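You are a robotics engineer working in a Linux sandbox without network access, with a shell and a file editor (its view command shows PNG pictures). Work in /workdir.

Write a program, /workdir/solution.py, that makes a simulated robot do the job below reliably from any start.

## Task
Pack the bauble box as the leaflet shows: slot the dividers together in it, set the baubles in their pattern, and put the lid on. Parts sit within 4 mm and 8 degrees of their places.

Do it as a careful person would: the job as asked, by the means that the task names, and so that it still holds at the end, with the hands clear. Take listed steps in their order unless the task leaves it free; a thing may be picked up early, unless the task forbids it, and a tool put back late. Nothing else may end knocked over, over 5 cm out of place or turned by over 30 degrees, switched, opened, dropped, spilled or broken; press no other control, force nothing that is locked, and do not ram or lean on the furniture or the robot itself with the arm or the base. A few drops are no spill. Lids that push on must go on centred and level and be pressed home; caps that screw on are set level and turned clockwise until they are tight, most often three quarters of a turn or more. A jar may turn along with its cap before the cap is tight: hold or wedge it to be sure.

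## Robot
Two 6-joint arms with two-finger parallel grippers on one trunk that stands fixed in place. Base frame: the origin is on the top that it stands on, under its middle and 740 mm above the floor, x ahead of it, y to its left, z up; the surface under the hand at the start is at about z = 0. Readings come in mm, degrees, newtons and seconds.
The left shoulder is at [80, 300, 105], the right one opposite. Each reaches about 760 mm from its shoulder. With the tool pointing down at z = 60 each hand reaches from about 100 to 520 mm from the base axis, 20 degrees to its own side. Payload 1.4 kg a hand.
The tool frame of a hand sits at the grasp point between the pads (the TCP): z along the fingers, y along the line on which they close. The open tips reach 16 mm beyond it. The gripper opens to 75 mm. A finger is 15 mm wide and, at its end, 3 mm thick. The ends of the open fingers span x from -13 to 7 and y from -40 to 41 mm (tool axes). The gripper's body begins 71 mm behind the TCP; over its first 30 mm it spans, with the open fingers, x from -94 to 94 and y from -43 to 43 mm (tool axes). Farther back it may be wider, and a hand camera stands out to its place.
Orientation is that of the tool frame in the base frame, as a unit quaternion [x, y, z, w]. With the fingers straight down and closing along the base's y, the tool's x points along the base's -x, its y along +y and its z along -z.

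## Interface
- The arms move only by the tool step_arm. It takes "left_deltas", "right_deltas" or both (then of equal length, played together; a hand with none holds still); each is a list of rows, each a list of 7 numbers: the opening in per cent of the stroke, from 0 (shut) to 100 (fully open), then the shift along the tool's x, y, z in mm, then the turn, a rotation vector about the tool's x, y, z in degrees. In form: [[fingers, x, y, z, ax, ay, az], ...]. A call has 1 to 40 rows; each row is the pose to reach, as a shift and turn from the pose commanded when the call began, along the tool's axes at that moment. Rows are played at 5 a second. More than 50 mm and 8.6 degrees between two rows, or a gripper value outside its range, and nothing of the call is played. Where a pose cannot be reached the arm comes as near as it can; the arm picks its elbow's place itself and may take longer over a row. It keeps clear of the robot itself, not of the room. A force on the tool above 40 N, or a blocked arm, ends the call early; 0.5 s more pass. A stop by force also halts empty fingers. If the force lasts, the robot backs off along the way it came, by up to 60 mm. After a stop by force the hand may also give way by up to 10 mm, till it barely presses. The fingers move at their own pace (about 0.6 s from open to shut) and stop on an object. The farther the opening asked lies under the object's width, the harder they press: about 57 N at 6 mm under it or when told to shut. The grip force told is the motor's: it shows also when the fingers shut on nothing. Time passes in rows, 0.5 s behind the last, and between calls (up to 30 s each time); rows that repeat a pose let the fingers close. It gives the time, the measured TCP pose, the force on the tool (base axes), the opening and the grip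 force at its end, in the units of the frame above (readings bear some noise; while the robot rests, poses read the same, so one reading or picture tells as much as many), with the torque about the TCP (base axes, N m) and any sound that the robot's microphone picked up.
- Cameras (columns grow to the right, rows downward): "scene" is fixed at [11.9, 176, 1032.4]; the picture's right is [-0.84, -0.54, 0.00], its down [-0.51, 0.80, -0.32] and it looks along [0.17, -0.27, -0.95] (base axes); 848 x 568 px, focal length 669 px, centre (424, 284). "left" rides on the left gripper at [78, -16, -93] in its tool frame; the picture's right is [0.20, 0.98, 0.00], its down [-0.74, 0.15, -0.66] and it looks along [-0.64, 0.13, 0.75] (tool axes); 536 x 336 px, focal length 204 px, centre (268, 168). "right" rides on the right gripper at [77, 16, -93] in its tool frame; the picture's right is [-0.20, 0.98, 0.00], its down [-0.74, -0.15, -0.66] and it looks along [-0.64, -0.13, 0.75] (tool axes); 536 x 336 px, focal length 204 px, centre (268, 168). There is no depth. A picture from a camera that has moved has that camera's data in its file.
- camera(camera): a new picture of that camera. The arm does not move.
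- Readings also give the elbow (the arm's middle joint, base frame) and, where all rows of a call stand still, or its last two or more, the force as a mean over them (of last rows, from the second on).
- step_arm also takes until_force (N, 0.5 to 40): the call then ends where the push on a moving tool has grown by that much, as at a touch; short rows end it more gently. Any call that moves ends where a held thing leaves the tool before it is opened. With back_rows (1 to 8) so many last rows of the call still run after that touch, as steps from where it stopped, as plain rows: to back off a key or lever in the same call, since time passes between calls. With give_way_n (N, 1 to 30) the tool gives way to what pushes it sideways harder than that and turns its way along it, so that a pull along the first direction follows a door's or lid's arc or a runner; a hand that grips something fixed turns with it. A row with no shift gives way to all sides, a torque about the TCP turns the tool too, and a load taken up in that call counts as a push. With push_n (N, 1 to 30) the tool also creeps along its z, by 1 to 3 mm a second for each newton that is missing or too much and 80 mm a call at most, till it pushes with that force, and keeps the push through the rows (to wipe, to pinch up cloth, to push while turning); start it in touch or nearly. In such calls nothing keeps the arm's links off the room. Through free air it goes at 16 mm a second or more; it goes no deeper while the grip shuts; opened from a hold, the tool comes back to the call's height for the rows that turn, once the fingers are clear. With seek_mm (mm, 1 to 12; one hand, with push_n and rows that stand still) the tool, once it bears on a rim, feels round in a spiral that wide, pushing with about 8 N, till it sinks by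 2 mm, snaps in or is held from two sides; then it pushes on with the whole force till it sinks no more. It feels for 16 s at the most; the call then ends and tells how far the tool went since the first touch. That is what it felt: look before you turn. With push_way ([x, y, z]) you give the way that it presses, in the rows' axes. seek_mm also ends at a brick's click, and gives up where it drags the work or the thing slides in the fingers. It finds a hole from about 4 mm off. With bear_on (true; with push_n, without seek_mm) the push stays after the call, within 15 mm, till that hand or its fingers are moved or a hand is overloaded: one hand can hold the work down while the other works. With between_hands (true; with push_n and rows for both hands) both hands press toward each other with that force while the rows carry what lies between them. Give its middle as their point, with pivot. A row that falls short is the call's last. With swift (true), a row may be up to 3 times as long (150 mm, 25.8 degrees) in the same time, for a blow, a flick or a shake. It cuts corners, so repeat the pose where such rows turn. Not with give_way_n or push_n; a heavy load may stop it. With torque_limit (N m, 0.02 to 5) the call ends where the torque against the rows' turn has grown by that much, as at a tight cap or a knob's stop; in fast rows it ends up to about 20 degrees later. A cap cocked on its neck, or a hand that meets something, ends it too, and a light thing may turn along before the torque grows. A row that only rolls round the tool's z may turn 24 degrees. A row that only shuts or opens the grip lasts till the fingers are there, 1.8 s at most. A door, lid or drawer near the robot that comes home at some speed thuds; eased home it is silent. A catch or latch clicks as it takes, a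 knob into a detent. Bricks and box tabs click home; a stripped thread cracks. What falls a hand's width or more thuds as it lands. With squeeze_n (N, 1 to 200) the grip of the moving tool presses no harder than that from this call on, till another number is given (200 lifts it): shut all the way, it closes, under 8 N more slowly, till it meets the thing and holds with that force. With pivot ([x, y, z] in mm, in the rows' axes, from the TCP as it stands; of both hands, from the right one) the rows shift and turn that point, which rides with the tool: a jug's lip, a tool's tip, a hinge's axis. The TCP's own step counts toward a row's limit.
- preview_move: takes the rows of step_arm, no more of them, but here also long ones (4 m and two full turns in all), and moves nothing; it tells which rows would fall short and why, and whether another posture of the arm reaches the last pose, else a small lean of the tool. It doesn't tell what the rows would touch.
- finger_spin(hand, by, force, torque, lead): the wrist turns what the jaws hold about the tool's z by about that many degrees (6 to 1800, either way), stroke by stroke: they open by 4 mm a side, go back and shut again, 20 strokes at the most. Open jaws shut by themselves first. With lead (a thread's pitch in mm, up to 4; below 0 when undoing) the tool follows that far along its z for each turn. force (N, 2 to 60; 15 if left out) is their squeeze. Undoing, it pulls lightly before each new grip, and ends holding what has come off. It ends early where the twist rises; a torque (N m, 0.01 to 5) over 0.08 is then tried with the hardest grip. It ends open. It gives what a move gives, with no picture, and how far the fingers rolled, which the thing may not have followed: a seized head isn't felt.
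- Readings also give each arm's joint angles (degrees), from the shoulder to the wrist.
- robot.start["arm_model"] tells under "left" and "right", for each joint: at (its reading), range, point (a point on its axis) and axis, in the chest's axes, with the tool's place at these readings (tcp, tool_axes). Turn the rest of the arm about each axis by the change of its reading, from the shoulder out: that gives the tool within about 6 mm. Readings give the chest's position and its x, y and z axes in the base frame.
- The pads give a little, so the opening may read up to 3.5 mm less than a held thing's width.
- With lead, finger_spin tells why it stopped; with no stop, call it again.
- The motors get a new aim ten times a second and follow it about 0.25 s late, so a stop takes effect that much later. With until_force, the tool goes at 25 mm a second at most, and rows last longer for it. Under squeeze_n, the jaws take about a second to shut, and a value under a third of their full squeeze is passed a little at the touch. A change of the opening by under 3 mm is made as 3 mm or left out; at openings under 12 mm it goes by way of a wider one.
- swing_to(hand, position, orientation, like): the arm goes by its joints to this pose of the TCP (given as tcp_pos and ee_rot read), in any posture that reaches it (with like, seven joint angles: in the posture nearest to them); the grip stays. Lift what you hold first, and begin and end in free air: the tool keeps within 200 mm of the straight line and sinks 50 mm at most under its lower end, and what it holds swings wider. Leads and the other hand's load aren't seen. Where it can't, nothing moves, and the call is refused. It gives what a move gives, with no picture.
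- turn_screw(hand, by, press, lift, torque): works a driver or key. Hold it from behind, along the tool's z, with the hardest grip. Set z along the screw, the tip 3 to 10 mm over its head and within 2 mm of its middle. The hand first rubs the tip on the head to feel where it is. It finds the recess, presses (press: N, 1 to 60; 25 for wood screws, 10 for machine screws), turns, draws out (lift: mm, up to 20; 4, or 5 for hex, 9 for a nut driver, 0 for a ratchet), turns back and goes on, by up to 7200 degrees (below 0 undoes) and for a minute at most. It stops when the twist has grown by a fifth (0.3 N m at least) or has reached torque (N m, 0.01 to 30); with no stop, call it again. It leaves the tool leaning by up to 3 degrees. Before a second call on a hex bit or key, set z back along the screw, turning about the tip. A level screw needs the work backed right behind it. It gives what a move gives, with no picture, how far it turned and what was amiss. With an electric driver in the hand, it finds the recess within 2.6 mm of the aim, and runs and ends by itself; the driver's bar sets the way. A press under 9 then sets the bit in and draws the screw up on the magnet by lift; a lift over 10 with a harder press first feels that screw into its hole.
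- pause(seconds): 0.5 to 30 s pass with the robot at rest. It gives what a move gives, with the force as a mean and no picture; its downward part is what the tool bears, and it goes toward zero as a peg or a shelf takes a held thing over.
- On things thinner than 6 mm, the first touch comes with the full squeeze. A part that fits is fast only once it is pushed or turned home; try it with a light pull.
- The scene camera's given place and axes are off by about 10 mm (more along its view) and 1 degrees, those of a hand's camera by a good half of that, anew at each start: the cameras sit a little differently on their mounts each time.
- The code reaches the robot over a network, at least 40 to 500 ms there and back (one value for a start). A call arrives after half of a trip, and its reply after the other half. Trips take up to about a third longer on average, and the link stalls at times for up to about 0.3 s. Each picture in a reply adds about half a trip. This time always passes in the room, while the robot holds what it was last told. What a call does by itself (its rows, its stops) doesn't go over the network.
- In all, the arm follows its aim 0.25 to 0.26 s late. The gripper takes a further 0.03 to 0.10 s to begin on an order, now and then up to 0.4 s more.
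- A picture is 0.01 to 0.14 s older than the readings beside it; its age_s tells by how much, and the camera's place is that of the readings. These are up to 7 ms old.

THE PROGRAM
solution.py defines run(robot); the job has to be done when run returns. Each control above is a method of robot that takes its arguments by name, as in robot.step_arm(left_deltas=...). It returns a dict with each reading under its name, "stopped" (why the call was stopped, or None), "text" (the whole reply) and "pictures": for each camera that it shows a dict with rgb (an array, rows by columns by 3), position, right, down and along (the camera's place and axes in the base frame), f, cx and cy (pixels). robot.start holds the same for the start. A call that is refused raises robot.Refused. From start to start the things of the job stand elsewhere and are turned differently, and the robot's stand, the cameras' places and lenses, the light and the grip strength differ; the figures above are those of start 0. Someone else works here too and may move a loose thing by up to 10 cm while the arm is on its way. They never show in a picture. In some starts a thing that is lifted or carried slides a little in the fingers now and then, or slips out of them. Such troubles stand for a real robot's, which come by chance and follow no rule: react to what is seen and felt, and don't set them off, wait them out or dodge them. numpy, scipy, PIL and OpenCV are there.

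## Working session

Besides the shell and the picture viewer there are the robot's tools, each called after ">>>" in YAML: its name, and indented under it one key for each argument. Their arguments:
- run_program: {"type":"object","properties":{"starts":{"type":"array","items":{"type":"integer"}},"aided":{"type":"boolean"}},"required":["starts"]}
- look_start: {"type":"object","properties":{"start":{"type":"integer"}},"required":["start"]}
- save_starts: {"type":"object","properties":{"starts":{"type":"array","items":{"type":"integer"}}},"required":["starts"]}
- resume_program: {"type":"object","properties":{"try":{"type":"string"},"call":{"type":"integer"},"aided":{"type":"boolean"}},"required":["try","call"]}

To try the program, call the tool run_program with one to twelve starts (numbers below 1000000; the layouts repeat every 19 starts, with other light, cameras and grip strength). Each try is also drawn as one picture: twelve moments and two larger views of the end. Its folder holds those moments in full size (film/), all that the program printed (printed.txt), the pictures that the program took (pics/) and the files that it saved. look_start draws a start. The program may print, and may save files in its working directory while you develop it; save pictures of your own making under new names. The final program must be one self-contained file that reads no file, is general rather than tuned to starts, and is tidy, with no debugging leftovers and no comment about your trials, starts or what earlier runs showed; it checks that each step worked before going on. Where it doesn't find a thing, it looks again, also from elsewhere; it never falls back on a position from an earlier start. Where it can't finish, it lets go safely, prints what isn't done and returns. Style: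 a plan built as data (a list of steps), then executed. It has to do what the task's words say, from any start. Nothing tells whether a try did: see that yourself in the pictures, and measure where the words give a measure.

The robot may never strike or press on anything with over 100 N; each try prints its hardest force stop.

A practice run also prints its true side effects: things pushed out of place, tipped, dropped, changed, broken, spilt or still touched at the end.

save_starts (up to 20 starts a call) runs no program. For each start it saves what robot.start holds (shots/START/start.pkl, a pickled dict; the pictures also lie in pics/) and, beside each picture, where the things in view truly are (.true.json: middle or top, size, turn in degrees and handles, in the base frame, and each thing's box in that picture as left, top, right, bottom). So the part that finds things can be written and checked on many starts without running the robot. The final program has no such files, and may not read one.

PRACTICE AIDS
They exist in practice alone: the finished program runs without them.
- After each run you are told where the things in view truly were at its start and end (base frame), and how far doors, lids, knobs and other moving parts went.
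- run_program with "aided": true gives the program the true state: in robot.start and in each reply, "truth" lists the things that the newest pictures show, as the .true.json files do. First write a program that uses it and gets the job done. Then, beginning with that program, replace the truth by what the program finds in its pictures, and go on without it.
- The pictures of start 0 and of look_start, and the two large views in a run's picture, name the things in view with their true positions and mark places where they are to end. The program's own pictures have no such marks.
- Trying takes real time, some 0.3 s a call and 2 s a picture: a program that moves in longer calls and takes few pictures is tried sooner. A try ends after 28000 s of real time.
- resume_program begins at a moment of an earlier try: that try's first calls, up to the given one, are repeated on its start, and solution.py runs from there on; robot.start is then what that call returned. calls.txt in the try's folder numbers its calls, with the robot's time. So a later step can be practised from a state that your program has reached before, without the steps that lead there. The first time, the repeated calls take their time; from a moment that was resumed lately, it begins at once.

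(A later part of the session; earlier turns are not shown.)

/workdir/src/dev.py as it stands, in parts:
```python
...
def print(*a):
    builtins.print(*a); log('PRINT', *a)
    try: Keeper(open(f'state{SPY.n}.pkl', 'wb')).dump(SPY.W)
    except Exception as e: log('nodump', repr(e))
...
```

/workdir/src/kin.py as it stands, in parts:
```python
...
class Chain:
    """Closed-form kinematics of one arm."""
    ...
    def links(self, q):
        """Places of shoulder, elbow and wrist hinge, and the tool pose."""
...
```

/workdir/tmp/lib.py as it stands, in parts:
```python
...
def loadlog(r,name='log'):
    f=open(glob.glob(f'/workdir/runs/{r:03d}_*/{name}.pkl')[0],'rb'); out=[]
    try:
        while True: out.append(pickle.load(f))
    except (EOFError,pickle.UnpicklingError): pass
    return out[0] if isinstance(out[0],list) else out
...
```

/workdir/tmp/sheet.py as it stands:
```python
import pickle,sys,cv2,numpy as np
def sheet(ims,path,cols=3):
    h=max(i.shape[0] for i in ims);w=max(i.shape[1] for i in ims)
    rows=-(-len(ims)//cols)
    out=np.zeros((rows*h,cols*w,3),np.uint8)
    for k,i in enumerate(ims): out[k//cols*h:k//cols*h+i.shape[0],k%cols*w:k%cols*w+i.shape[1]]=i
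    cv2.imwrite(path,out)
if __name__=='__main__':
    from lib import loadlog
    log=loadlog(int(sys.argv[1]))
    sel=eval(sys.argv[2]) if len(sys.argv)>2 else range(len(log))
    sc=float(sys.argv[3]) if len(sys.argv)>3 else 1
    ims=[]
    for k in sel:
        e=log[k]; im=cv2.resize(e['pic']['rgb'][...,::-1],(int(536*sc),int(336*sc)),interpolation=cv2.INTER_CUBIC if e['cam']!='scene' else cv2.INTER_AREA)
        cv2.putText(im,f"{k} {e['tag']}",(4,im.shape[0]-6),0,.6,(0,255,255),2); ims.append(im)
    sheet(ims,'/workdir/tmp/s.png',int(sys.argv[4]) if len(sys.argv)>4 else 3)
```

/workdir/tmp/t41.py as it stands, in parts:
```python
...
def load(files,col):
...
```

```bash
cd /workdir && cat src/dev.py src/solids.py src/box.py; cat build.sh
```

```text
import pickle, time, builtins, traceback
np.set_printoptions(precision=1, suppress=True, linewidth=200)
_log = None
def log(*a):
    builtins.print(f'{SPY.t:6.1f} #{SPY.n} p{SPY.pics}', *a, file=_log); _log.flush()
class Keeper(pickle.Pickler):
    def persistent_id(s, o):
        if o is SPY or o is SPY._r: return 'robot'
        if isinstance(o, type) and globals().get(o.__name__) is o: return 'G:' + o.__name__
        if isinstance(o, Step): return f'S:{PLAN.index(o)}'
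        if callable(o) and not isinstance(o, type) and getattr(o, '__name__', '') == 'misses_of': return 'none'
def print(*a):
    builtins.print(*a); log('PRINT', *a)
    try: Keeper(open(f'state{SPY.n}.pkl', 'wb')).dump(SPY.W)
    except Exception as e: log('nodump', repr(e))
class Spy:
    """development only: logs every call"""
    def __init__(s, robot):
        s._r, s.start, s.Refused = robot, robot.start, robot.Refused
        s.truth, s.t, s.last = robot.start.get('truth'), robot.start['t'], robot.start
        s.f = open('log.pkl', 'wb'); s.calls = open('moves.pkl', 'wb'); s.n = 0; s.tags = []; s.W = None; s.pics = 0
    def __getattr__(s, name):
        def call(**kw):
            r = getattr(s._r, name)(**kw); s.n += 1; tag = '/'.join(s.tags[-2:])
            s.t = r.get('t', s.t)
            if name == 'camera':
                s.truth = r.get('truth'); c = kw['camera']; a = s.W.arms.get(c)
                pickle.dump(dict(tag=tag, cam=c, call=s.n, pic=r['pictures'][c], truth=s.truth, read=a and a.read, slack=a and a.slack, tool=a and a.pose,
                    camera=a and a.pose @ a.mount, given=a and a.given_mount, opening=a and a.opening, box=s.W.box,
                    held=a and a.held and (a.held.thing.name, a.held.in_hand)), s.f); s.f.flush(); s.pics += 1
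            elif name != 'preview_move':
                s.last = r
                pickle.dump((s.n, name, tag, kw, {k: v for k, v in r.items() if k not in ('pictures', 'truth')}), s.calls); s.calls.flush()
                extra = [l for l in r['text'].split('\n') if l and not l.startswith(('left_', 'right_', 'chest', 't:', 'stops so far', 'head pan')) and 'joints allow' not in l]
                if extra or r.get('stopped'): log('   !', r.get('stopped'), *extra)
            return r
        return call
def true_of(thing, pose):
    T = [t for t in SPY.truth or [] if thing.NAME in t['name'] and 'box' not in t['name'] and (thing.NAME == 'lid' or thing.colour in t['name'])]
    if not T: return ''
    c = apply(pose, [0, 0, {'divider': 20, 'bauble': 3, 'lid': 21}[thing.NAME]])
    t = min(T, key=lambda t: np.linalg.norm(t['centre'] - c))
    yaw = '' if thing.NAME == 'bauble' else f" dyaw {wrap(yaw_of(pose) - t['yaw'], 90):.1f}"
    return f"| est-true {c - t['centre']} tilt {angle_between(pose[:3, 2], UP):.0f}/{t['tilt']}{yaw}"
def in_box(thing, place):
    B = [t for t in SPY.truth or [] if t['name'] == 'bauble box']
    if not B: return ''
    yaw = yaw_of(SPY.W.box); box = flat_pose(*B[0]['centre'][:2], 0, yaw + wrap(B[0]['yaw'] - yaw, 90))
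    return 'SLOT' + true_of(thing, box @ place)
def spy_on(owner, name, after=None, tag=True):
    f = owner[name] if isinstance(owner, dict) else getattr(owner, name)
    def g(*a, **k):
        if tag: SPY.tags.append(name)
        r = 'EXC'
        try:
            r = f(*a, **k); return r
        finally:
            if tag: SPY.tags.pop()
            if after:
                try: after(r, *a, **k)
                except Exception as e: log('devlog', name, repr(e))
    if isinstance(owner, dict): owner[name] = g
    else: setattr(owner, name, g)
def _box(r, W, view, **k):
    B = [t for t in SPY.truth or [] if t['name'] == 'bauble box']
    if r is None: log('    box not seen')
    elif not B or np.linalg.norm(r[:2, 3] - B[0]['centre'][:2]) > 2 or abs(r[2, 3]) > 1.5: log('    box', r[:3, 3], f'yaw {yaw_of(r):.1f} tilt {angle_between(r[:3, 2], UP):.1f} lanes {W.lanes:.1f}', *[(t['centre'], t['yaw']) for t in B])
def _held(r, g):
    p = g.arm.pose @ g.in_hand; t = g.thing; x = ''
    if t.NAME == 'divider': x = f"fit {None if t.seen is None else offset_from(g.in_hand, t.seen)} sup {t.fit.support:.2f} {t.fit.hits}"
    log('    held', f'open {g.arm.opening}', g.in_hand[:3, 3], true_of(t, p), x)
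def _line(r, arm, *poses, **k):
    if SPY.tags[-1:] and SPY.tags[-1] in ('slide_home', 'wiggle', 'come_down') and np.abs(arm.pose[:3, 3] - poses[-1][:3, 3]).max() > 3.5: log('      line', SPY.tags[-1], f'z {poses[-1][2, 3]:.0f} miss', arm.pose[:3, 3] - poses[-1][:3, 3], offset_from(poses[-1], arm.pose)[:3], 'F', arm.force)
_run = run
def run(robot):
    global SPY, _log
    _log = open('dev.txt', 'w'); SPY = Spy(robot); G = globals()
    init = World.__init__
    def init2(W, *a): SPY.W = W; init(W, *a)
    World.__init__ = init2
    spy_on(World, 'calibrate'); spy_on(World, 'search')
    spy_on(World, 'survey', lambda r, W: [log('known', t.name, t.place, true_of(t, t.pose)) for t in W.loose] + [log('leaflet', W.leaflet_foot, 'left edge', W.left_edge)])
    spy_on(World, 'see_box', _box, False)
    spy_on(World, 'inspect', lambda r, W, t: log('  inspect', t.name, r, t.place, true_of(t, t.pose)))
    spy_on(G, 'pick', lambda r, W, g: log('  pick', r, g.arm.side, g.thing.name, f'cost {g.cost:.0f} rel {angle_between(g.in_hand[:3, 2], -UP):.0f} open {g.arm.opening}', g.arm.joints))
    spy_on(Grasp, 'look', _held, False)
    spy_on(G, 'bring_over', lambda r, W, g, p: log('  over', r is not None, g.arm.joints)); spy_on(G, 'put_down', lambda r, *a: log('  put_down', r))
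    spy_on(G, 'relay', lambda r, *a: log('  relay', r)); spy_on(G, 'come_down', lambda r, arm, pose, *a: log('     down', arm.pose[:3, 3] - pose[:3, 3]))
    spy_on(G, 'empty_dimple', lambda r, v, d: log('    dimple', d, r))
    spy_on(G, 'slide_home', lambda r, *a: log('  slide_home', r)); spy_on(G, 'wiggle'); spy_on(Arm, 'line', _line, False)
    spy_on(Arm, 'press', lambda r, arm, *a: log('      press', r[:3, 3], 'after', arm.pose[:3, 3]))
    for K in (Divider, Bauble, Lid):
        spy_on(K, 'refit', lambda r, t, W, v: log('    refit', r, t.place, true_of(t, t.pose), f'raw {angle_between(best_axis(t.evidence), UP):.0f} ev {t.evidence.max():.2f} ' + ' '.join(map(str, t.sound))if t.NAME == 'bauble' else ''), False)
        spy_on(K, 'sits', lambda r, t, W, p: log('  sits', r, getattr(t, 'report', ''), in_box(t, p)))
    def stop(r, W, s):
        if SPY.pics > 220: raise SystemError('too long')
    _note = World.note
    def note(W, v): stop(0, 0, 0); _note(W, v)
    World.note = note
    spy_on(G, 'do', lambda r, W, s: log('STEP', s.name, r)); spy_on(World, 'box_stays', lambda r, W, v: log('    stays', r)); spy_on(G, 'recover', lambda r, *a, **k: log('  recover', r))
    if robot.start['t'] > 50:
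        def resumed(W):
            W.calibrate(); T = {}
            for arm in W.arms.values():
                W.go(arm, np.array([10.0, 0, 95, 70, 90, 0])); arm.look(); T.update({(t['name'], tuple(t['centre'])): t for t in SPY.truth})
            SPY.camera(camera='scene'); T.update({(t['name'], tuple(t['centre'])): t for t in SPY.truth})
            B = [t for t in T.values() if t['name'] == 'bauble box'][0]; W.box = flat_pose(*B['centre'][:2], 0, B['yaw']); W.lanes = 1.0
            for step in PLAN:
                c = apply(W.box @ step.place, [0, 0, {'divider': 20, 'bauble': 3, 'lid': 21}[step.kind.NAME]])
                if any(step.kind.NAME in t['name'] and 'box' not in t['name'] and np.linalg.norm(c - t['centre']) < 6 for t in T.values()):
                    W.packed[step] = step.kind(step.colour, W.box @ step.place, 1.0); W.done.add(step)
            for t in json.load(open(f"/workdir/shots/{int(os.getcwd().split('start')[-1].split('_')[0]) % 19}/pics/000_scene.true.json"))['things']:
                if 'divider' in t['name']: W.loose.append(Divider(t['name'].split()[0], flat_pose(*t['centre'][:2], 6, t['yaw'])))
            W.place_board('red'); W.place_board('green'); W.loose = []
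            log('resumed with', len(W.packed), W.boards.keys()); W.search(W.all_known, 8)
        import json, os
        World.survey = resumed
    if robot.start['t'] > 50:
        SPY.start = dict(robot.start); SPY.start['pictures'] = {}
        for c in ('left', 'right'):
            r = robot.camera(camera=c); SPY.start['pictures'][c] = r['pictures'][c]
            for k, v in r.items():
                if k != 'pictures': SPY.start.setdefault(k, v)
        log('start keys', list(SPY.start))
    try: _run(SPY)
    except Exception: print(traceback.format_exc())
    builtins.print('end t', SPY.t, 'pics', SPY.pics)


class Solids:
    """Blocks with rounded edges, each a pose, half sizes and a radius, to keep clear of."""

    def __init__(self, items):
        poses, halves, radii = zip(*items)
        self.back, self.halves, self.radii = inverse(np.array(poses)), np.array(halves, float), np.array(radii, float)

    def gaps(self, points):
        """Distance from each point to the nearest solid."""
        flat = np.reshape(points, (-1, 3)).astype(np.float32)
        least = np.full(len(flat), np.inf, np.float32)
        low, high = flat.min(axis=0), flat.max(axis=0)
        for back, half, radius in zip(self.back, self.halves, self.radii):
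            middle = np.maximum(np.abs(apply(back, (low + high) / 2)) - half, 0.0)
            if np.linalg.norm(middle) - radius > np.linalg.norm(high - low) / 2 + 110.0:
                continue
            x, y, z = np.abs(np.float32(back[:3, :3]) @ flat.T + np.float32(back[:3, 3:])) - np.float32(half)[:, None]
            outside = np.sqrt(np.maximum(x, 0) ** 2 + np.maximum(y, 0) ** 2 + np.maximum(z, 0) ** 2)
            least = np.minimum(least, outside + np.minimum(np.maximum(np.maximum(x, y), z), 0) - np.float32(radius))
        return least.reshape(np.shape(points)[:-1])


def ball(centre, radius):
    return frame(None, centre), (0, 0, 0), radius


def rod(a, b, radius):
    a, b = np.asarray(a, float), np.asarray(b, float)
    return frame(turn_onto(b - a), (a + b) / 2), (0, 0, np.linalg.norm(b - a) / 2), radius


def block(pose, half, height):
    """A block that stands on the origin of its pose."""
    return pose @ frame(None, [0, 0, height / 2]), (half[0], half[1], height / 2), 0.0


def hand_balls(opening, sign):
    """Balls (x, y, z, radius) in the tool frame that cover the hand: its body, then its fingers."""
    body = [[x, y, -80, 16] for x in (-80, -42, -5) for y in (-50, -17, 17, 50)]
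    body += [[-44, 0, -118, 36], [-44, 0, -166, 44], [82, 18 * sign, -119, 28], [42, 8 * sign, -125, 18]]
    plate = [[4, 14, 2], [-2.5, 14, 2], [5, 7, 2], [-7.5, 7, 2], [5, -1, 2.5], [-13, -1, 2.5],
             [4, -10, 4], [-19, -10, 4], [4, -20, 5], [-27, -19, 5], [0, -32, 8], [-37, -28, 8],
             [-2, -52, 12], [-35, -50, 12], [-66, -50, 12]]
    fingers = [[x, side * (opening / 2 + radius - 0.5), z, radius] for x, z, radius in plate for side in (-1, 1)]
    return np.array(body + fingers, float)


BOX_HALF, BOX_INNER, BOX_HEIGHT, BOX_FLOOR = 72.0, 69.0, 54.0, 4.0
LANE = 23.5


def top_edges(middle, height, weight):
    """Both edges of the pale tops of four walls that stand so far from the box's middle."""
    edges = []
    for turn in (0, 90, 180, 270):
        for out in (1, -1):
            x = middle + 1.5 * out
            edges.append(Edge(*np.array([[x, -66, height], [x, 66, height], [out, 0, 0]]) @ rz(turn).T, "pale", 1, weight))
    return edges


def wall_blocks():
    blocks = []
    for side in (-1, 1):
        low, high = sorted((side * BOX_INNER, side * BOX_HALF))
        blocks += [[[low, -BOX_HALF, 0], [high, BOX_HALF, BOX_HEIGHT]],
                   [[-BOX_HALF, low, 0], [BOX_HALF, high, BOX_HEIGHT]]]
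    return blocks


def find_squares(view, image, z, half, band, count=3):
    """Likely poses of a level square whose border is bright in the image, best first."""
    laid, sight = view.from_above(image, z)
    laid, sight = (cv2.resize(part, None, fx=0.5, fy=0.5, interpolation=cv2.INTER_AREA) for part in (laid, sight))
    reach = int((half + band) * 0.72 / CELL) + 1
    spots = 2 * CELL * np.stack(np.meshgrid(*[np.arange(-reach, reach + 1)] * 2, indexing="ij"), axis=2)
    yaws, scores = np.arange(0.0, 90.0, 7.5), []
    for yaw in yaws:
        beyond = np.abs(spots @ rz(yaw)[:2, :2]).max(axis=2) - half
        means = []
        for ring in (np.abs(beyond + band / 2 + 1) < band / 2, np.abs(beyond - band / 2 - 3) < band / 2):
            ring = ring.astype(np.float32) / ring.sum()
            means.append([cv2.filter2D(part, -1, ring, borderType=cv2.BORDER_CONSTANT) for part in (laid, sight)])
        (inner, inner_sight), (outer, outer_sight) = means
        scores.append((inner / (inner_sight + 0.02) - outer / (outer_sight + 0.02))
                      * np.sqrt(np.maximum(np.minimum(inner_sight, outer_sight), 0.0)))
    scores, found = np.array(scores), []
    for _ in range(count):
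        turn, row, column = np.unravel_index(np.argmax(scores), scores.shape)
        if scores[turn, row, column] < 0.15:
            break
        found.append(flat_pose(*(MAP[0, 0] + CELL * (2 * np.array([row, column]) + 0.5)), z, yaws[turn]))
        scores[:, max(row - 5, 0):row + 6, max(column - 5, 0):column + 6] = 0.0
    return found


def fit_box(view, guess, rough, reaches, divided=False):
    """The box near a guess, or None. A rough view's own pose is not yet calibrated."""
    edges = top_edges(BOX_HALF - 1.5, BOX_HEIGHT, 1.0) + (top_edges(LANE, BOX_FLOOR + DIVIDER_HEIGHT, 0.5) if divided else [])
    spread = [6, 6, 10, 30, 30, 20] if rough else [0.4, 0.4, 10, 30, 30, 1.2]
    fit = Fit(view, inverse(view.pose) @ guess, edges, spread, reaches, view.covered(), wall_blocks() if divided else ())
    sides = fit.hits.reshape(-1, 4, 2).sum(axis=2) >= 10
    if fit.support < (0.65 if rough else 0.55 if divided else 0.45) or fit.hits.sum() < 70:
        return None
    if sides[0].sum() < (3 if rough else 1) or not sides[:, 0::2].any() or not sides[:, 1::2].any():
        return None
    level = angle_between(fit.place[:3, 2], UP) < (12 if rough else 2.5)
    return fit if level and abs(fit.place[2, 3]) < (45 if rough else 6) else None


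def find_box(view, rough=False):
    """Searches the whole picture for the box."""
    inside = np.minimum(view.shade("plain") + 0.6 * (view.shade("red") + view.shade("green") + view.shade("gold")), 1)
    fits = []
    for rise in (0, -22, 22) if rough else (0,):
        for square in find_squares(view, inside, BOX_HEIGHT + rise, BOX_HALF, 14.0):
            fits.append(fit_box(view, moved(square, -BOX_HEIGHT * UP), rough, (18, 8, 3, 2)))
            if fits[-1] is not None and fits[-1].support > 0.7:
                return fits[-1]
    return max((fit for fit in fits if fit is not None), key=lambda fit: fit.hits.sum(), default=None)


def lane_redness(view, place):
    """How red the guides look, if they run across the x of this pose of the box; and how many were in sight."""
    x, lane, side, z = grid((-66.5, 66.5), (-LANE, LANE), (-3.5, 3.5), np.arange(10.0, 40.0, 4.0))
    points = np.c_[x, lane + side, z]
    pixels = view.project(apply(place, points))
    eye = apply(inverse(place), view.pose[:3, 3])
    sight = view.clear(pixels) & ~shadowed(points, eye, wall_blocks())
    return sample(view.shade("red"), pixels)[sight].sum(), sight.sum()
#!/bin/bash
# usage: build.sh [extra files...]
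cd /workdir/src; cat $(cat ORDER) > /workdir/solution.py; cd /workdir
for f in "$@"; do cat $f >> solution.py; done
python3 -m py_compile solution.py && wc -l solution.py
```

```bash
cd /workdir && sed -n 28,52p src/world.py; cat src/kin.py src/bauble.py
```

```text
        for arm in self.arms.values():
            arm.fellow = self.arms["left" if arm.side == "right" else "right"]
            self.calibration.enrol(arm)
            self.calibration.see_tips(arm, View(robot.start["pictures"][arm.side]))

    def fixtures(self):
        """The table, the leaflet's slope, the walls behind and beside the table, and the robot's own feet."""
        return [block(frame(None, [300, 0, -100]), (900, 900), 100),
                block(frame(ry(18), [self.leaflet_foot + 10, 100, 0]), (10, 900), 290),
                block(frame(None, [self.leaflet_foot + 290, 0, 0]), (100, 900), 900),
                block(frame(None, [300, self.left_edge + 85, 0]), (900, 100), 900),
                *ROBOT_FEET]

    def overhead(self, arm):
        """What an arm keeps clear of on its way above the table."""
        return Solids(self.fixtures() + [block(frame(), (900, 900), ALL_BELOW)] + arm.fellow.solids())

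    def around(self, without=None, extra=()):
        """What a hand keeps clear of down among the things."""
        items = self.fixtures() + [block(board, BOARD_HALF, BOARD_TOP) for board in self.boards.values()] + list(extra)
        items += [(self.box @ frame(None, (low + high) / 2), (high - low) / 2, 0.0) for low, high in np.array(wall_blocks())]
        items += [solid for thing in self.loose if thing is not without for solid in thing.solids(thing.pose)]
        items += [solid for step, thing in self.packed.items() if thing is not without
                  for solid in thing.solids(self.box @ step.place)]
        return Solids(items)
import collections
import itertools

import cv2
import numpy as np
from scipy.spatial.transform import Rotation


# Geometry. Lengths are in mm and angles in degrees; poses are 4 x 4 matrices, or stacks of them.

UP = np.array([0.0, 0.0, 1.0])
DOWN = np.diag([-1.0, 1.0, -1.0])


def rot(vec):
    return cv2.Rodrigues(np.radians(np.asarray(vec, float)))[0]


def rotvec(matrix):
    sine = np.array([matrix[2, 1] - matrix[1, 2], matrix[0, 2] - matrix[2, 0], matrix[1, 0] - matrix[0, 1]]) / 2
    size, cosine = np.linalg.norm(sine), (np.trace(matrix) - 1) / 2
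    if cosine < -0.9:
        return np.degrees(Rotation.from_matrix(matrix).as_rotvec())
    return sine * np.degrees(np.arctan2(size, cosine)) / max(size, 1e-12)


def about(axis, angle):
    angle = np.radians(angle)
    a, b = (axis + 1) % 3, (axis + 2) % 3
    out = np.zeros(np.shape(angle) + (3, 3))
    out[..., axis, axis] = 1.0
    out[..., a, a] = out[..., b, b] = np.cos(angle)
    out[..., b, a] = np.sin(angle)
    out[..., a, b] = -out[..., b, a]
    return out


def rx(angle):
    return about(0, angle)


def ry(angle):
    return about(1, angle)


def rz(angle):
    return about(2, angle)


def frame(turn=None, place=(0, 0, 0)):
    turn = np.eye(3) if turn is None else turn
    out = np.zeros(np.broadcast_shapes(np.shape(turn)[:-2], np.shape(place)[:-1]) + (4, 4))
    out[..., :3, :3], out[..., :3, 3], out[..., 3, 3] = turn, place, 1.0
    return out


def inverse(pose):
    turn = np.swapaxes(pose[..., :3, :3], -1, -2)
    return frame(turn, -(turn @ pose[..., :3, 3:])[..., 0])


def apply(pose, points):
    points = np.asarray(points, float)
    shift = pose[..., :3, 3] if points.ndim == 1 else pose[..., None, :3, 3]
    return points @ np.swapaxes(pose[..., :3, :3], -1, -2) + shift


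def moved(pose, shift):
    return frame(pose[..., :3, :3], pose[..., :3, 3] + shift)


def twist(step):
    return frame(rot(step[:3]), step[3:])


def offset_from(prior, pose):
    change = inverse(prior) @ pose
    return np.r_[rotvec(change[:3, :3]), change[:3, 3]]


def unit(vec):
    return np.asarray(vec, float) / np.maximum(np.linalg.norm(vec, axis=-1, keepdims=True), 1e-12)


def wrap(angle, period=360.0):
    return (angle + period / 2) % period - period / 2


def bearing_of(vec):
    return np.degrees(np.arctan2(vec[1], vec[0]))


def yaw_of(pose):
    return bearing_of(pose[:3, 0])


def angle_between(a, b):
    return np.degrees(np.arccos(np.clip(np.sum(unit(a) * unit(b), axis=-1), -1.0, 1.0)))


def turn_onto(way):
    """The least turn that takes the z axis onto a direction."""
    return rot(unit(np.cross(UP, way)) * angle_between(UP, way))


def flat_pose(x, y, z, yaw):
    return frame(rz(yaw), [x, y, z])


def grid(*choices):
    """Every combination of the choices, as one array for each."""
    return np.array(list(itertools.product(*choices)), float).T


def hand_turn(heading, pitch=0.0, lean=0.0):
    """Tool axes: the camera looks along the heading; pitch swings the fingertips that way."""
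    return rz(heading) @ rx(lean) @ ry(-pitch) @ DOWN


class Chain:
    """Closed-form kinematics of one arm."""

    UPPER, FORE, WRIST = 264.0, np.array([245.0, 0.0, 60.0]), 74.0
    WRIST_IN_TOOL = np.array([-44.0, 0.0, -166.3])
    LOW = np.array([-148.0, -88.0, 28.0, -88.0, 2.0, -118.0])
    HIGH = np.array([173.0, 118.0, 175.0, 88.0, 178.0, 118.0])

    def __init__(self, side, stand=np.eye(4)):
        self.sign, self.stand = -1.0 if side == "left" else 1.0, stand
        self.base = np.array([60.0, -300.0 * self.sign, 105.0])

    def solve(self, pose):
        """Joint angles for a tool pose; beyond reach the elbow comes out of its range."""
        pose = inverse(self.stand) @ pose
        x, y, z = np.moveaxis(apply(pose, self.WRIST_IN_TOOL) - self.base, -1, 0)
        bearing = np.degrees(np.arctan2(y, x))
        m = rz(-bearing) @ pose[..., :3, :3] @ DOWN
        pitch = np.arctan2(m[..., 0, 2], m[..., 2, 2])
        lean = -np.degrees(np.arcsin(np.clip(m[..., 1, 2], -1, 1)))
        roll = np.degrees(np.arctan2(m[..., 1, 0], m[..., 1, 1]))
        out, up = np.hypot(x, y) - 20.0 + self.WRIST * np.sin(pitch), z + self.WRIST * np.cos(pitch)
        span, fore = np.maximum(np.hypot(out, up), 1.0), np.linalg.norm(self.FORE)
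        at_shoulder = np.arccos(np.clip((self.UPPER ** 2 + span ** 2 - fore ** 2) / (2 * self.UPPER * span), -1, 1))
        at_elbow = np.arccos(np.clip((self.UPPER ** 2 + fore ** 2 - span ** 2) / (2 * self.UPPER * fore), -1, 1))
        q2 = np.degrees(np.arctan2(out, up) - at_shoulder)
        q3 = 180.0 - np.degrees(at_elbow - np.arctan2(self.FORE[2], self.FORE[0]))
        return np.stack([self.sign * bearing, q2, q3, np.degrees(pitch) + 180.0 - q2 - q3,
                         90.0 - self.sign * lean, -self.sign * roll], axis=-1)

    def links(self, q):
        """Places of shoulder, elbow and wrist hinge, and the tool pose."""
        q1, q2, q3, q4, q5, q6 = np.moveaxis(np.asarray(q, float), -1, 0)
        turn = rz(self.sign * q1)
        shoulder = self.base + 20.0 * turn[..., 0]
        elbow = shoulder + self.UPPER * (turn @ ry(q2))[..., 2]
        hinge = elbow + turn @ ry(q2 + q3 - 90) @ self.FORE
        turn = turn @ ry(q2 + q3 + q4 - 180)
        axes = turn @ rx(-self.sign * (q5 - 90)) @ rz(-self.sign * q6) @ DOWN
        tool = frame(axes, hinge - self.WRIST * turn[..., 2] - axes @ self.WRIST_IN_TOOL)
        turn, shift = self.stand[:3, :3].T, self.stand[:3, 3]
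        return shoulder @ turn + shift, elbow @ turn + shift, hinge @ turn + shift, self.stand @ tool

    def tool(self, q):
        return self.links(q)[3]

    def from_upper_arm(self, q, balls, ahead):
        """Least gap of balls (x, y, z, radius) in the tool frame to a line so far ahead of the upper arm's axis."""
        shoulder, _, _, tool = self.links(q)
        upper = frame(self.stand[:3, :3] @ rz(self.sign * q[..., 0]) @ ry(q[..., 1]), shoulder)
        x, y, z = np.moveaxis(apply(inverse(upper) @ tool, balls[:, :3]), -1, 0)
        return (np.sqrt((x - ahead) ** 2 + y ** 2 + (z - np.clip(z, 10.0, self.UPPER)) ** 2) - balls[:, 3]).min(axis=-1)


BALL, CAP_MIDDLE, CAP_RIMS = 18.0, 21.5, ((23.5, 4.5, 2.4), (18.0, 5.0, 1.6))
ON_TABLE, IN_DIMPLE, IN_BOX = 18.0, 30.0, 22.0
LOOKS = {"silver": 18.8, "gold": 18.5, "red": 18.3}


class Sphere:
    """A ball's outline fitted in a picture. Its centre comes from the outline's size, weighed against a known height."""

    def __init__(self, view, guess, colour, reach=0.4, height=None, hidden=None):
        self.view, self.colour, radius = view, colour, LOOKS[colour]
        seen = apply(inverse(view.pose), guess)
        way, size = unit(seen), radius / np.sqrt(max(seen @ seen - radius ** 2, 1.0))
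        ring = rz(np.arange(0.0, 360.0, 6.0))[:, :2, 0]
        for span in (reach, 0.12):
            axes = turn_onto(way)
            pixel = way[2] ** 1.5 / (view.f * size)
            span = max(span, 2.5 * pixel)
            steps = np.linspace(1 - span, 1 + span, 2 * int(span / max(0.5 * pixel, 0.012)) + 1)
            strength, sight = self.edges(axes, size, ring, steps, pixel)
            if hidden is not None:
                sight = sight & ~hidden(guess + (radius + 0.5) * ring @ (view.pose[:3, :3] @ axes).T[:2])
                strength = strength * sight[:, None]
            shift, grown, on_edge = self.circle(strength, ring, steps, span, pixel)
            way, size = unit(axes @ np.r_[size * shift, 1.0]), size * grown
        self.sight, self.support = sight.mean(), on_edge.sum() / max(sight.sum(), 1)
        self.ray, distance = view.pose[:3, :3] @ way, radius * np.sqrt(1 + size ** -2.0)
        self.doubt = distance * np.hypot(0.25 * pixel, 0.006) / max(self.sight * self.support, 0.1)
        self.free = view.pose[:3, 3] + distance * self.ray
        self.centre = self.free if height is None else self.at_height(height)
        inner = np.c_[size * np.vstack([0.45 * ring, 0.75 * ring]), np.ones(2 * len(ring))]
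        pixels = view.pixels(inner @ turn_onto(way).T)
        clear = view.clear(pixels)
        self.filled = sample(view.shade(colour), pixels)[clear].sum() / max(clear.sum(), 30)

    def edges(self, axes, size, ring, steps, pixel):
        """Strength of the outline along each spoke, and which spokes are in sight."""
        def spots(radii):
            flat = size * ring[:, None, :] * radii[None, :, None]
            return self.view.pixels(np.concatenate([flat, np.ones_like(flat[..., :1])], axis=2) @ axes.T)

        view, inner, outer = self.view, spots(steps - 0.8 * pixel), spots(steps + 0.8 * pixel)
        change = (sample(view.soft, outer) - sample(view.soft, inner)) / view.level
        mirror = self.colour == "silver"
        strength = np.linalg.norm(change - (0.2 if mirror else 0.7) * change.mean(axis=2, keepdims=True), axis=2)
        shade = view.shade(self.colour)
        within, beyond = sample(shade, spots(steps - 2.5 * pixel)), sample(shade, spots(steps + 2.5 * pixel))
        strength *= 1.0 - 0.7 * beyond if mirror else (1.0 + within - beyond) * (0.3 + 0.7 * np.minimum(2 * within, 1.0))
        sight = view.clear(outer)
        return strength * sight, sight[:, len(steps) // 2]

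    @staticmethod
    def circle(strength, ring, steps, span, pixel):
        """The circle that runs along most edges: its shift and size, and the spokes that bear it out."""
        index, pitch = np.arange(len(ring)), steps[1] - steps[0]
        tries = grid(*[np.linspace(-0.75, 0.75, 11) * span] * 2, np.linspace(-0.4, 0.4, 7) * span).T
        basis = np.c_[ring, np.ones(len(ring))]
        width = 2 * int(0.075 * span / pitch) + 1
        votes = cv2.dilate(np.minimum(strength, 0.2).astype(np.float32), np.ones((1, width), np.uint8))
        spots = np.rint((tries @ basis.T + span) / pitch).astype(int)
        total = (votes[index, np.clip(spots, 0, len(steps) - 1)] * (spots >= 0) * (spots < len(steps))).sum(axis=1)
        best = tries[np.argmax(total * (1 - 0.1 * np.sum(tries ** 2, axis=1) / span ** 2))]
        for window in (max(0.2 * span, 1.5 * pixel), 1.5 * pixel, 1.2 * pixel):
            near = np.abs(steps - 1 - (basis @ best)[:, None]) <= window + pitch
            peak = np.clip(np.argmax(strength * near, axis=1), 1, len(steps) - 2)
            before, top, after = (strength[index, peak + k] for k in (-1, 0, 1))
            found = steps[peak] - 1 + 0.5 * pitch * np.clip((after - before) / (2 * top - before - after + 1e-6), -1, 1)
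            good = (top > 0.04) & (top >= before) & (top >= after)
            for _ in range(3):
                weight = good * np.minimum(top, 0.2) / (1 + ((found - basis @ best) / (0.5 * window)) ** 2) ** 2
                best = best + np.linalg.solve(basis.T @ (basis * weight[:, None]) + 0.01 * np.eye(3),
                                              basis.T @ (weight * (found - basis @ best)))
        return best[:2], 1 + best[2], good & (np.abs(found - basis @ best) < max(0.7 * pixel, 0.025))

    def at_height(self, z, doubt=1.0):
        along = (z - self.free[2]) / min(self.ray[2], -0.05)
        return self.free + self.ray * along * self.doubt ** 2 / (self.doubt ** 2 + (doubt / self.ray[2]) ** 2)

    def sound(self, low=ON_TABLE, high=IN_DIMPLE):
        """Whether this looks like a bauble that rests between these heights."""
        slack = 4.0 + 3.0 * self.doubt * abs(self.ray[2])
        return (self.sight > 0.45 and self.support > 0.55 and self.filled > 0.5 and self.doubt < 25.0
                and low - slack < self.free[2] < high + slack)


def find_spheres(view, colour, allowed=None):
    """All baubles of a colour in a picture, within the allowed cells of the map."""
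    laid, sight = view.from_above(view.shade(colour), 24.0)
    distance = CELL * np.hypot(*np.meshgrid(*[np.arange(-12, 13)] * 2))
    disc, ring = np.float32(distance < 15), np.float32(np.abs(distance - 31) < 4)
    score = cv2.filter2D(laid, -1, disc / disc.sum() - 0.7 * ring / ring.sum())
    score, found = score if allowed is None else score * allowed, []
    for _ in range(16):
        cell = np.unravel_index(np.argmax(score), score.shape)
        if score[cell] < 0.38:
            break
        score[np.linalg.norm(MAP - MAP[cell], axis=2) < 22] = 0.0
        sphere = Sphere(view, np.r_[MAP[cell], 24.0], colour)
        if sphere.sound() and all(angle_between(sphere.ray, other.ray) > 1.5 for other in found):
            found.append(sphere)
    return found


def cap_axes(count=6000):
    """Evenly spread ways that the cap of a resting bauble can point."""
    z = np.linspace(1.0, -0.58, count)
    return rz(137.508 * np.arange(count))[:, :, 0] * np.sqrt(1 - z ** 2)[:, None] + z[:, None] * UP


CAP_AXES = cap_axes()


def blurred(image, width):
    return cv2.GaussianBlur(np.float32(image), (0, 0), width)


def fine_detail(light, where):
    """How much sharp detail that runs in no one direction lies around each pixel; highlights and edges have little."""
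    sharp = blurred(light, 1.0)
    for _ in range(2):
        sharp = sharp - blurred(sharp, 1.7)
    down, right = np.gradient(sharp)
    mean, directed = blurred((down ** 2 + right ** 2) * where, 5.0), (down + 1j * right) ** 2 * where
    return np.sqrt(np.maximum(mean - 1.1 * np.hypot(blurred(directed.real, 5.0), blurred(directed.imag, 5.0)), 0.0))


def cap_evidence(sphere, reach, boxed):
    """How much the picture speaks for a cap at each of CAP_AXES: by its colour or detail, and by its two rims."""
    view, seen = sphere.view, apply(inverse(sphere.view.pose), sphere.centre)
    distance, axes = np.linalg.norm(seen), turn_onto(seen)
    spots = np.stack(np.meshgrid(*[np.arange(-34.0, 34.1, 0.5)] * 2), axis=2)
    pixels = view.pixels(np.dstack([spots, np.full(spots.shape[:2], distance)]) @ axes.T)
    sight = cv2.erode(np.float32(view.clear(pixels)), np.ones((7, 7), np.uint8)) * (np.linalg.norm(spots, axis=2) < reach)
    beyond = np.linalg.norm(spots, axis=2) - LOOKS[sphere.colour]
    yellow, warm = -sample(view.blue, pixels), sample(view.warm, pixels)
    light, golden = np.log(sample(view.grey, pixels) + 20.0), ramp(-warm, -0.8, -0.55) * ramp(warm, -0.2, -0.05)
    if sphere.colour == "gold":
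        detail = fine_detail(light, sight * ramp(yellow, 0.25, 0.45) * golden)
        front = 1.3 * (detail / max(detail[beyond < 7.0].max(), 0.007)) ** 2 - 0.3 * blurred(sight, 6.0)
        back = front * ramp(beyond, -3.0, 1.0)
    else:
        inner = ramp(yellow, *((0.15, 0.35) if sphere.colour == "red" or boxed else (0.25, 0.5))) * golden
        ground = np.percentile(yellow[np.abs(beyond - 10.0) < 3.0], 70)
        outer = ramp(yellow - max(ground, 0.1), 0.1, 0.35) * golden * (beyond > 1.0)
        lone = 1.0 - ramp(cv2.filter2D(np.float32(outer * (beyond > 9.5)), -1, disc(24)), 0.03, 0.12)
        outer = (1.6 * outer * lone - 0.15 * (beyond > 1.0)) * sight
        front, back = (cv2.filter2D(np.float32(part), -1, disc(12))
                       for part in (outer + (1.7 * inner - 0.6) * sight * (beyond <= 1.0), outer))

    def at(image, points):
        return sample(np.float32(image), (points[..., :2] * distance / (distance + points[..., 2:]) + 34.0) * 2.0)

    ways = CAP_AXES @ view.pose[:3, :3] @ axes
    facing = ramp(-ways[:, 2], -0.25, 0.15)
    evidence = facing * at(front, CAP_MIDDLE * ways) + (1.0 - facing) * at(back, CAP_MIDDLE * ways)
    across = unit(np.cross(ways, [0.0, 1.0, 0.001]))
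    ring = rz(np.arange(0.0, 360.0, 18.0))[:, :2, 0] @ np.stack([across, np.cross(ways, across)], axis=1)
    along = np.exp(2j * np.angle(np.cross(ways[:, None], ring) @ [1, 1j, 0]))
    down, right = np.gradient(blurred(light, 0.7) - blurred(light, 3.0))
    runs = (down - 1j * right) ** 2 / (down ** 2 + right ** 2 + 0.02 ** 2) * sight
    rims = sum(weight * (at(blurred(part(runs), 0.8), height * ways[:, None] + radius * ring) * part(along)).mean(axis=1)
               for height, radius, weight in CAP_RIMS for part in (np.real, np.imag))
    return evidence + rims * ramp(-ways[:, 2], 0.3, 0.6) * ramp(evidence, 0.0, 0.4)


def disc(radius):
    shape = cv2.getStructuringElement(cv2.MORPH_ELLIPSE, (2 * radius + 1,) * 2).astype(np.float32)
    return shape / shape.sum()


def best_axis(evidence):
    top = evidence.max()
    near = CAP_AXES @ CAP_AXES[np.argmax(evidence)] > 0.9
    return unit(np.maximum(evidence - top + 0.1 * max(top, 0.1), 0.0) * near @ CAP_AXES)


DIMPLE = 14.0


def empty_dimple(view, guess):
    """The centre of a bauble in the dimple near the guess, if that is seen and is empty; else None."""
    spots = guess[:2] + np.stack(np.meshgrid(*[np.arange(-30.0, 31.0)] * 2, indexing="ij"), axis=2)
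    pixels = view.project(np.dstack([spots, np.full(spots.shape[:2], BOARD_TOP)]))
    light = cv2.GaussianBlur(np.log(sample(view.grey, pixels) + 20.0), (0, 0), 0.8)
    wood = np.float32(sample(view.shade("wood"), pixels) * view.clear(pixels))
    slope = np.gradient(light)[0] + 1j * np.gradient(light)[1]
    doubled = slope ** 2 / (np.abs(slope) ** 2 + 0.012 ** 2)
    offsets = np.arange(-17, 18)[:, None] + 1j * np.arange(-17, 18)
    ring = np.maximum(1.0 - np.abs(np.abs(offsets) - DIMPLE) / 1.8, 0.0)
    ring = ring / ring.sum() * np.exp(2j * np.angle(offsets))
    score = sum(cv2.filter2D(np.float32(part(doubled)), -1, np.float32(part(ring))) for part in (np.real, np.imag))
    score *= (cv2.filter2D(wood, -1, disc(17)) > 0.8) & (np.linalg.norm(spots - guess[:2], axis=2) < 6)
    return np.r_[spots[score == score.max()][0], IN_DIMPLE] if score.max() > 0.22 else None


def occupant(view, centre, hidden):
    """The colour of the bauble in a cell of the box, if the picture shows one there."""
    pixels = view.project(centre + grid(range(-9, 10, 2), range(-9, 10, 2), (0,)).T)
    sight = view.clear(pixels) & ~hidden(view.on_plane(pixels, BOX_FLOOR + 0.5))
    if sight.mean() < 0.8:
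        return None
    for colour in ("red", "gold"):
        if sample(view.shade(colour), pixels)[sight].mean() > 0.5:
            return colour
    steep = angle_between(view.pose[:3, 3] - centre, UP) < 22.0
    return "silver" if steep and np.log(sample(view.top, pixels)[sight] + 10.0).std() > 0.22 else None
```

```bash
cd /workdir && for s in 34 37 29 31; do echo "=== $s"; grep -E "PRINT|!|stays|STEP.*EXC" runs/022_start$s/dev.txt | cut -c1-260 | head -40; done
```

```text
=== 34
 107.4 #53 p15     stays True
 145.5 #77 p21     stays True
 189.0 #104 p27     stays True
 229.6 #133 p33     stays True
 790.9 #495 p115 PRINT The box is packed.
=== 37
  86.4 #45 p13     stays True
 121.0 #69 p19     stays True
 157.3 #96 p25     stays True
 197.2 #126 p31     stays True
 682.3 #476 p108 PRINT The box is packed.
=== 29
  65.7 #22 p8    ! None right hand out of reach, approached as far as the arm can: row 14 (row 14: the arm would meet the other arm; short by 8.0 mm and 2.0 degrees)
  65.7 #22 p8 PRINT it found no way there; nothing moved
 149.1 #50 p17    ! None right hand out of reach, approached as far as the arm can: row 4 (row 4: the arm would meet the other arm; short by 4.0 mm and 1.0 degrees)
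 213.4 #81 p25     stays True
 259.7 #104 p31     stays True
 319.0 #136 p37     stays True
 369.7 #164 p43     stays True
 997.1 #504 p121 PRINT The box is packed.
=== 31
  92.0 #47 p14     stays True
 131.4 #71 p20     stays True
 173.8 #99 p26     stays True
 214.2 #128 p32     stays True
 248.2 #144 p38    ! None left hand out of reach, approached as far as the arm can: row 6 (row 6: the arm would meet the other arm; short by 3.0 mm and 0.0 degrees) the left forearm leant on something, up to 6 N
 248.2 #144 p38 STEP silver bauble in the middle EXC
 248.2 #144 p38 PRINT silver bauble in the middle: the fingers don't get down to the silver bauble
 337.1 #197 p50 STEP silver bauble in the middle EXC
 337.1 #197 p50 PRINT silver bauble in the middle: the fingers don't get down to the silver bauble
 355.2 #204 p52 STEP silver bauble in the middle EXC
 355.2 #204 p52 PRINT silver bauble in the middle: the fingers don't get down to the silver bauble
 377.5 #215 p54 STEP silver bauble in the middle EXC
 377.5 #215 p54 PRINT silver bauble in the middle: the fingers don't get down to the silver bauble
 435.4 #254 p61 STEP gold bauble at the first side EXC
 435.4 #254 p61 PRINT gold bauble at the first side: the fingers don't get down to the gold bauble
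 463.7 #269 p63 STEP gold bauble at the first side EXC
 463.7 #269 p63 PRINT gold bauble at the first side: the fingers missed the gold bauble
 539.4 #314 p72 STEP gold bauble at the first side EXC
 539.4 #314 p72 PRINT gold bauble at the first side: the fingers don't get down to the gold bauble
 566.0 #329 p74 STEP gold bauble at the first side EXC
 566.0 #329 p74 PRINT gold bauble at the first side: the fingers missed the gold bauble
 592.2 #344 p76 STEP gold bauble at the first side EXC
 592.2 #344 p76 PRINT gold bauble at the first side: the fingers don't get down to the gold bauble
 651.2 #385 p83 STEP gold bauble at the second side EXC
 651.2 #385 p83 PRINT gold bauble at the second side: the fingers don't get down to the gold bauble
 706.5 #420 p90 STEP gold bauble at the third side EXC
 706.5 #420 p90 PRINT gold bauble at the third side: the fingers missed the gold bauble
 804.7 #480 p103 STEP gold bauble at the fourth side EXC
 804.7 #480 p103 PRINT gold bauble at the fourth side: the fingers missed the gold bauble
 859.0 #520 p110 STEP gold bauble at the fourth side EXC
 859.0 #520 p110 PRINT gold bauble at the fourth side: the gold bauble at the fourth side doesn't sit right
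 902.5 #553 p117 STEP gold bauble at the fourth side EXC
 902.5 #553 p117 PRINT gold bauble at the fourth side: the gold bauble at the fourth side doesn't sit right
 924.0 #566 p119 STEP gold bauble at the fourth side EXC
 924.0 #566 p119 PRINT gold bauble at the fourth side: the fingers missed the gold bauble
1173.9 #748 p158 PRINT The box is packed.
```

```bash
cd /workdir/tmp && cat lib.py | head -60; cat > t70.py <<'E'
from lib import *
for run, n in ((2229,22),(2229,50),(2231,144),(2231,143)):
    M = loadlog(run,'moves')
    for m in M:
        if m[0]==n:
            r=m[4]
            print(run,n,m[1],m[2]); print(r['text'])
            kw=m[3]
            for k,v in kw.items(): print(k, np.round(np.array(v),1)[-3:] if isinstance(v,list) else v)
E
python3 t70.py
```

```text
import pickle,json,glob,os,sys
for _f in open('/workdir/src/ORDER').read().split():
    if os.path.exists(f'/workdir/src/{_f}'): exec(compile(open(f'/workdir/src/{_f}').read(),_f,'exec'))
from sheet import sheet
np.set_printoptions(precision=2,suppress=True,linewidth=200)
def start(i): return pickle.load(open(f'/workdir/shots/{i}/start.pkl','rb'))
def truth(i,c='scene'): return json.load(open(f'/workdir/shots/{i}/pics/000_{c}.true.json'))['things']
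def loadlog(r,name='log'):
    f=open(glob.glob(f'/workdir/runs/{r:03d}_*/{name}.pkl')[0],'rb'); out=[]
    try:
        while True: out.append(pickle.load(f))
    except (EOFError,pickle.UnpicklingError): pass
    return out[0] if isinstance(out[0],list) else out
def vw(e):
    v=View(e['pic'],e.get('opening') or 75.); v.pose=e['camera']; v.tool=e['tool']; return v
def bgr(v,s=1): return cv2.resize(np.clip(v.rgb[...,::-1],0,255).astype(np.uint8),None,fx=s,fy=s,interpolation=cv2.INTER_CUBIC)
def dots(im,px,s=1,col=(0,255,255),r=1):
    for p in np.reshape(px,(-1,2)):
        if abs(p).max()<3000: cv2.circle(im,(int(round(((p[0]+.5)*s-.5)*16)),int(round(((p[1]+.5)*s-.5)*16))),r*16,col,-1,cv2.LINE_AA,4)
def label(im,t): cv2.putText(im,str(t),(4,im.shape[0]-6),0,.55,(0,255,255),2); return im
2229 22 step_arm survey/search
t: 65.7
left_tcp_pos: [252.8, 471.1, 208.4]
left_ee_rot: [-0.321, 0.917, 0.094, 0.216]
left_force: [0.5, 0.1, -0.1]
left_torque: [-0.04, 0.03, -0.01]
left_opening: 75.0
left_grasp_force: 0.1
left_joint angles: [-40.5, -15.6, 0.0, 100.1, 68.3, 91.0, -2.2]
left_elbow: [21.1, 267.1, 359.1]
right_tcp_pos: [79.6, 171.5, 245.1]
right_ee_rot: [-0.616, 0.696, 0.355, 0.102]
right_force: [-1.7, -5.6, -3.2]
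right_torque: [-0.04, 0.02, -0.05]
right_opening: 75.0
right_grasp_force: 0.0
right_joint angles: [79.0, 26.7, 0.0, 51.3, 64.8, 65.8, 4.1]
right_elbow: [86.7, -164.1, 341.0]
right hand out of reach, approached as far as the arm can: row 14 (row 14: the arm would meet the other arm; short by 8.0 mm and 2.0 degrees)
right joints allow a turn about the tool's z of: [110.0, -120.0]
chest position: [0.1, -0.0, 105.0]
chest axes: [[1.0, 0.0, 0.0], [0.0, 1.0, 0.0], [0.0, 0.0, 1.0]]
right_deltas [[ 100.   263.6   23.2   54.5  -13.6    0.5 -103.7]
 [ 100.   259.    16.7   83.5  -11.     3.1 -104.2]
 [ 100.   256.6   14.2   93.   -10.     4.  -104.1]]
2229 50 step_arm survey/search
t: 149.1
left_tcp_pos: [255.9, 467.5, 207.2]
left_ee_rot: [-0.313, 0.922, 0.087, 0.212]
left_force: [1.1, 1.7, 2.6]
left_torque: [-0.08, 0.02, -0.02]
left_opening: 75.0
left_grasp_force: 0.0
left_joint angles: [-39.7, -15.1, 0.0, 99.9, 68.7, 90.6, -2.3]
left_elbow: [22.9, 269.1, 360.1]
right_tcp_pos: [89.7, 212.1, 191.6]
right_ee_rot: [0.872, -0.287, -0.261, -0.299]
right_force: [0.1, -1.0, -0.5]
right_torque: [-0.1, -0.02, -0.12]
right_opening: 75.0
right_grasp_force: 0.2
right_joint angles: [83.7, 21.9, 0.0, 73.3, 42.0, 69.1, -51.7]
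right_elbow: [73.1, -182.0, 349.9]
right hand out of reach, approached as far as the arm can: row 4 (row 4: the arm would meet the other arm; short by 4.0 mm and 1.0 degrees)
right joints allow a turn about the tool's z of: [40.0, 0.0]
chest position: [0.1, -0.0, 105.0]
chest axes: [[1.0, 0.0, 0.0], [0.0, 1.0, 0.0], [0.0, 0.0, 1.0]]
right_deltas [[100.  -58.4  51.5  35.   -6.3  -5.1 -10.9]
 [100.  -78.8  73.6  45.7  -8.5  -7.  -14.8]
 [100.  -85.5  81.3  49.   -9.3  -7.7 -16.2]]
2231 144 step_arm pick/come_down
t: 248.2
left_tcp_pos: [141.4, -200.6, 57.6]
left_ee_rot: [0.165, 0.954, -0.059, 0.242]
left_force: [1.5, -6.6, 2.8]
left_torque: [-0.03, 0.05, -0.04]
left_opening: 49.5
left_grasp_force: 0.0
left_joint angles: [84.8, 46.8, 0.0, 54.6, 63.8, 115.1, 61.8]
left_elbow: [79.1, 89.1, 285.9]
left hand out of reach, approached as far as the arm can: row 6 (row 6: the arm would meet the other arm; short by 3.0 mm and 0.0 degrees)
right_tcp_pos: [255.3, -465.3, 213.7]
right_ee_rot: [0.345, 0.907, -0.081, 0.225]
right_force: [1.5, -0.8, 1.5]
right_torque: [0.02, 0.0, -0.02]
right_opening: 13.6
right_grasp_force: 0.1
right_joint angles: [-40.4, -16.2, 0.0, 99.4, 69.0, 90.1, 1.2]
right_elbow: [19.2, -265.0, 359.0]
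left joints allow a turn about the tool's z of: [0.0, -50.0]
the left forearm leant on something, up to 6 N
chest position: [0.0, 0.1, 105.0]
chest axes: [[1.0, 0.0, 0.0], [0.0, 1.0, 0.0], [0.0, 0.0, 1.0]]
left_deltas [[66.7 16.8  0.4 35.5  0.8 -0.5 -0.1]
 [66.7 20.1  0.2 41.2  0.8 -0.5  0. ]
 [66.7 21.4  0.2 43.4  0.7 -0.4  0.1]]
```

```bash
cd /workdir/tmp && grep -l "leant\|out of reach" ../runs/0*/dev.txt ../runs/0*/printed.txt 2>/dev/null; grep -h "leant\|out of reach" ../runs/0*/dev.txt | cut -c1-220; cat > t71.py <<'E'
from lib import *
import glob
for f in sorted(glob.glob('/workdir/runs/0*_start*/moves.pkl')):
    F=open(f,'rb'); M=[]
    try:
        while True: M.append(pickle.load(F))
    except Exception: pass
    for i,m in enumerate(M):
        try: t=m[4]['text']
        except Exception: continue
        if 'leant' in t or 'other arm' in t:
            r=m[4]; p=M[i-1][4]
            print(f.split('/')[3],m[0],m[2],[l for l in t.split('\n') if 'leant' in l or 'out of' in l])
            for s in ('left','right'):
                q=np.delete(r[s+'_joint angles'],2); q0=np.delete(p[s+'_joint angles'],2)
                L=Chain(s).links(q)
                print('   ',s,'from',q0,'to',q,'elbow',L[1],'hinge',L[2],'tcp',L[3][:3,3])
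E
python3 t71.py
```

```text
../runs/022_start29/dev.txt
../runs/022_start31/dev.txt
../runs/022_start36/dev.txt
../runs/003_start16/printed.txt
  65.7 #22 p8    ! None right hand out of reach, approached as far as the arm can: row 14 (row 14: the arm would meet the other arm; short by 8.0 mm and 2.0 degrees)
 149.1 #50 p17    ! None right hand out of reach, approached as far as the arm can: row 4 (row 4: the arm would meet the other arm; short by 4.0 mm and 1.0 degrees)
 248.2 #144 p38    ! None left hand out of reach, approached as far as the arm can: row 6 (row 6: the arm would meet the other arm; short by 3.0 mm and 0.0 degrees) the left forearm leant on something, up to 6 N
 849.9 #464 p132    ! None the right forearm leant on something, up to 16 N
022_start29 22 survey/search ['right hand out of reach, approached as far as the arm can: row 14 (row 14: the arm would meet the other arm; short by 8.0 mm and 2.0 degrees)']
    left from [-40.5 -15.5 100.3  68.4  91.   -2.2] to [-40.5 -15.6 100.1  68.3  91.   -2.2] elbow [ 21.22 266.88 359.27] hinge [202.29 421.53 442.48] tcp [253.08 470.94 208.71]
    right from [44.8 44.1 43.  82.8 64.1 61. ] to [79.  26.7 51.3 64.8 65.8  4.1] elbow [  86.45 -163.93  340.85] hinge [129.8   59.07 450.48] tcp [ 79.28 171.49 245.2 ]
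022_start29 50 survey/search ['right hand out of reach, approached as far as the arm can: row 4 (row 4: the arm would meet the other arm; short by 4.0 mm and 1.0 degrees)']
    left from [-39.8 -15.   99.9  68.7  90.6  -2.3] to [-39.7 -15.1  99.9  68.7  90.6  -2.3] elbow [ 22.47 268.85 359.88] hinge [206.02 421.23 441.84] tcp [255.99 467.27 207.2 ]
    right from [ 70.6  18.2  76.   44.8  72.  -45.3] to [ 83.7  21.9  73.3  42.   69.1 -51.7] elbow [  73.   -182.25  349.95] hinge [100.37  65.68 387.5 ] tcp [ 89.29 211.97 191.64]
022_start31 144 pick/come_down ['left hand out of reach, approached as far as the arm can: row 6 (row 6: the arm would meet the other arm; short by 3.0 mm and 0.0 degrees)', 'the left forearm leant on something, up to 6 N']
    left from [ 85.2  49.3  40.3  77.1 114.8  61.7] to [ 84.8  46.8  54.6  63.8 115.1  61.8] elbow [ 79.25  88.43 285.72] hinge [ 102.1  -162.56  296.11] tcp [ 141.14 -200.65   57.75]
    right from [-40.4 -16.1  99.4  69.   90.1   1.2] to [-40.4 -16.2  99.4  69.   90.1   1.2] elbow [  19.14 -265.23  358.52] hinge [ 198.99 -418.29  447.1 ] tcp [ 255.12 -465.23  214.02]
022_start36 464 do/search ['the right forearm leant on something, up to 16 N']
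    left from [-40.3 -15.4  99.5  75.3  89.   -7.6] to [-40.4 -15.3  99.4  75.3  89.   -7.6] elbow [ 22.18 267.81 359.64] hinge [203.07 421.76 444.51] tcp [234.5  452.34 204.16]
    right from [ 79.1  39.9  52.3  50.5  69.7 -51.1] to [82.9 29.6 65.9 52.4 79.1 22. ] elbow [  78.59 -150.75  334.55] hinge [109.44  96.96 370.79] tcp [ 73.29 192.04 150.73]
```

```bash
cd /workdir && ls runs/022_start31 runs/022_start31/film | head -60; cat runs/022_start31/printed.txt | tail -5
```

```text
runs/022_start31:
calls.txt
dev.txt
film
film.png
log.pkl
moves.pkl
pics
printed.txt
solution.py
state144.pkl
state197.pkl
state204.pkl
state215.pkl
state254.pkl
state269.pkl
state314.pkl
state329.pkl
state344.pkl
state385.pkl
state420.pkl
state480.pkl
state520.pkl
state553.pkl
state566.pkl
state748.pkl

runs/022_start31/film:
00_0s.png
01_38s.png
02_85s.png
03_146s.png
04_201s.png
05_287s.png
06_399s.png
07_556s.png
08_725s.png
09_892s.png
10_1043s.png
11_1174s.png
gold bauble at the fourth side: the gold bauble at the fourth side doesn't sit right
gold bauble at the fourth side: the gold bauble at the fourth side doesn't sit right
gold bauble at the fourth side: the fingers missed the gold bauble
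The box is packed.
end t 1173.9 pics 158
```

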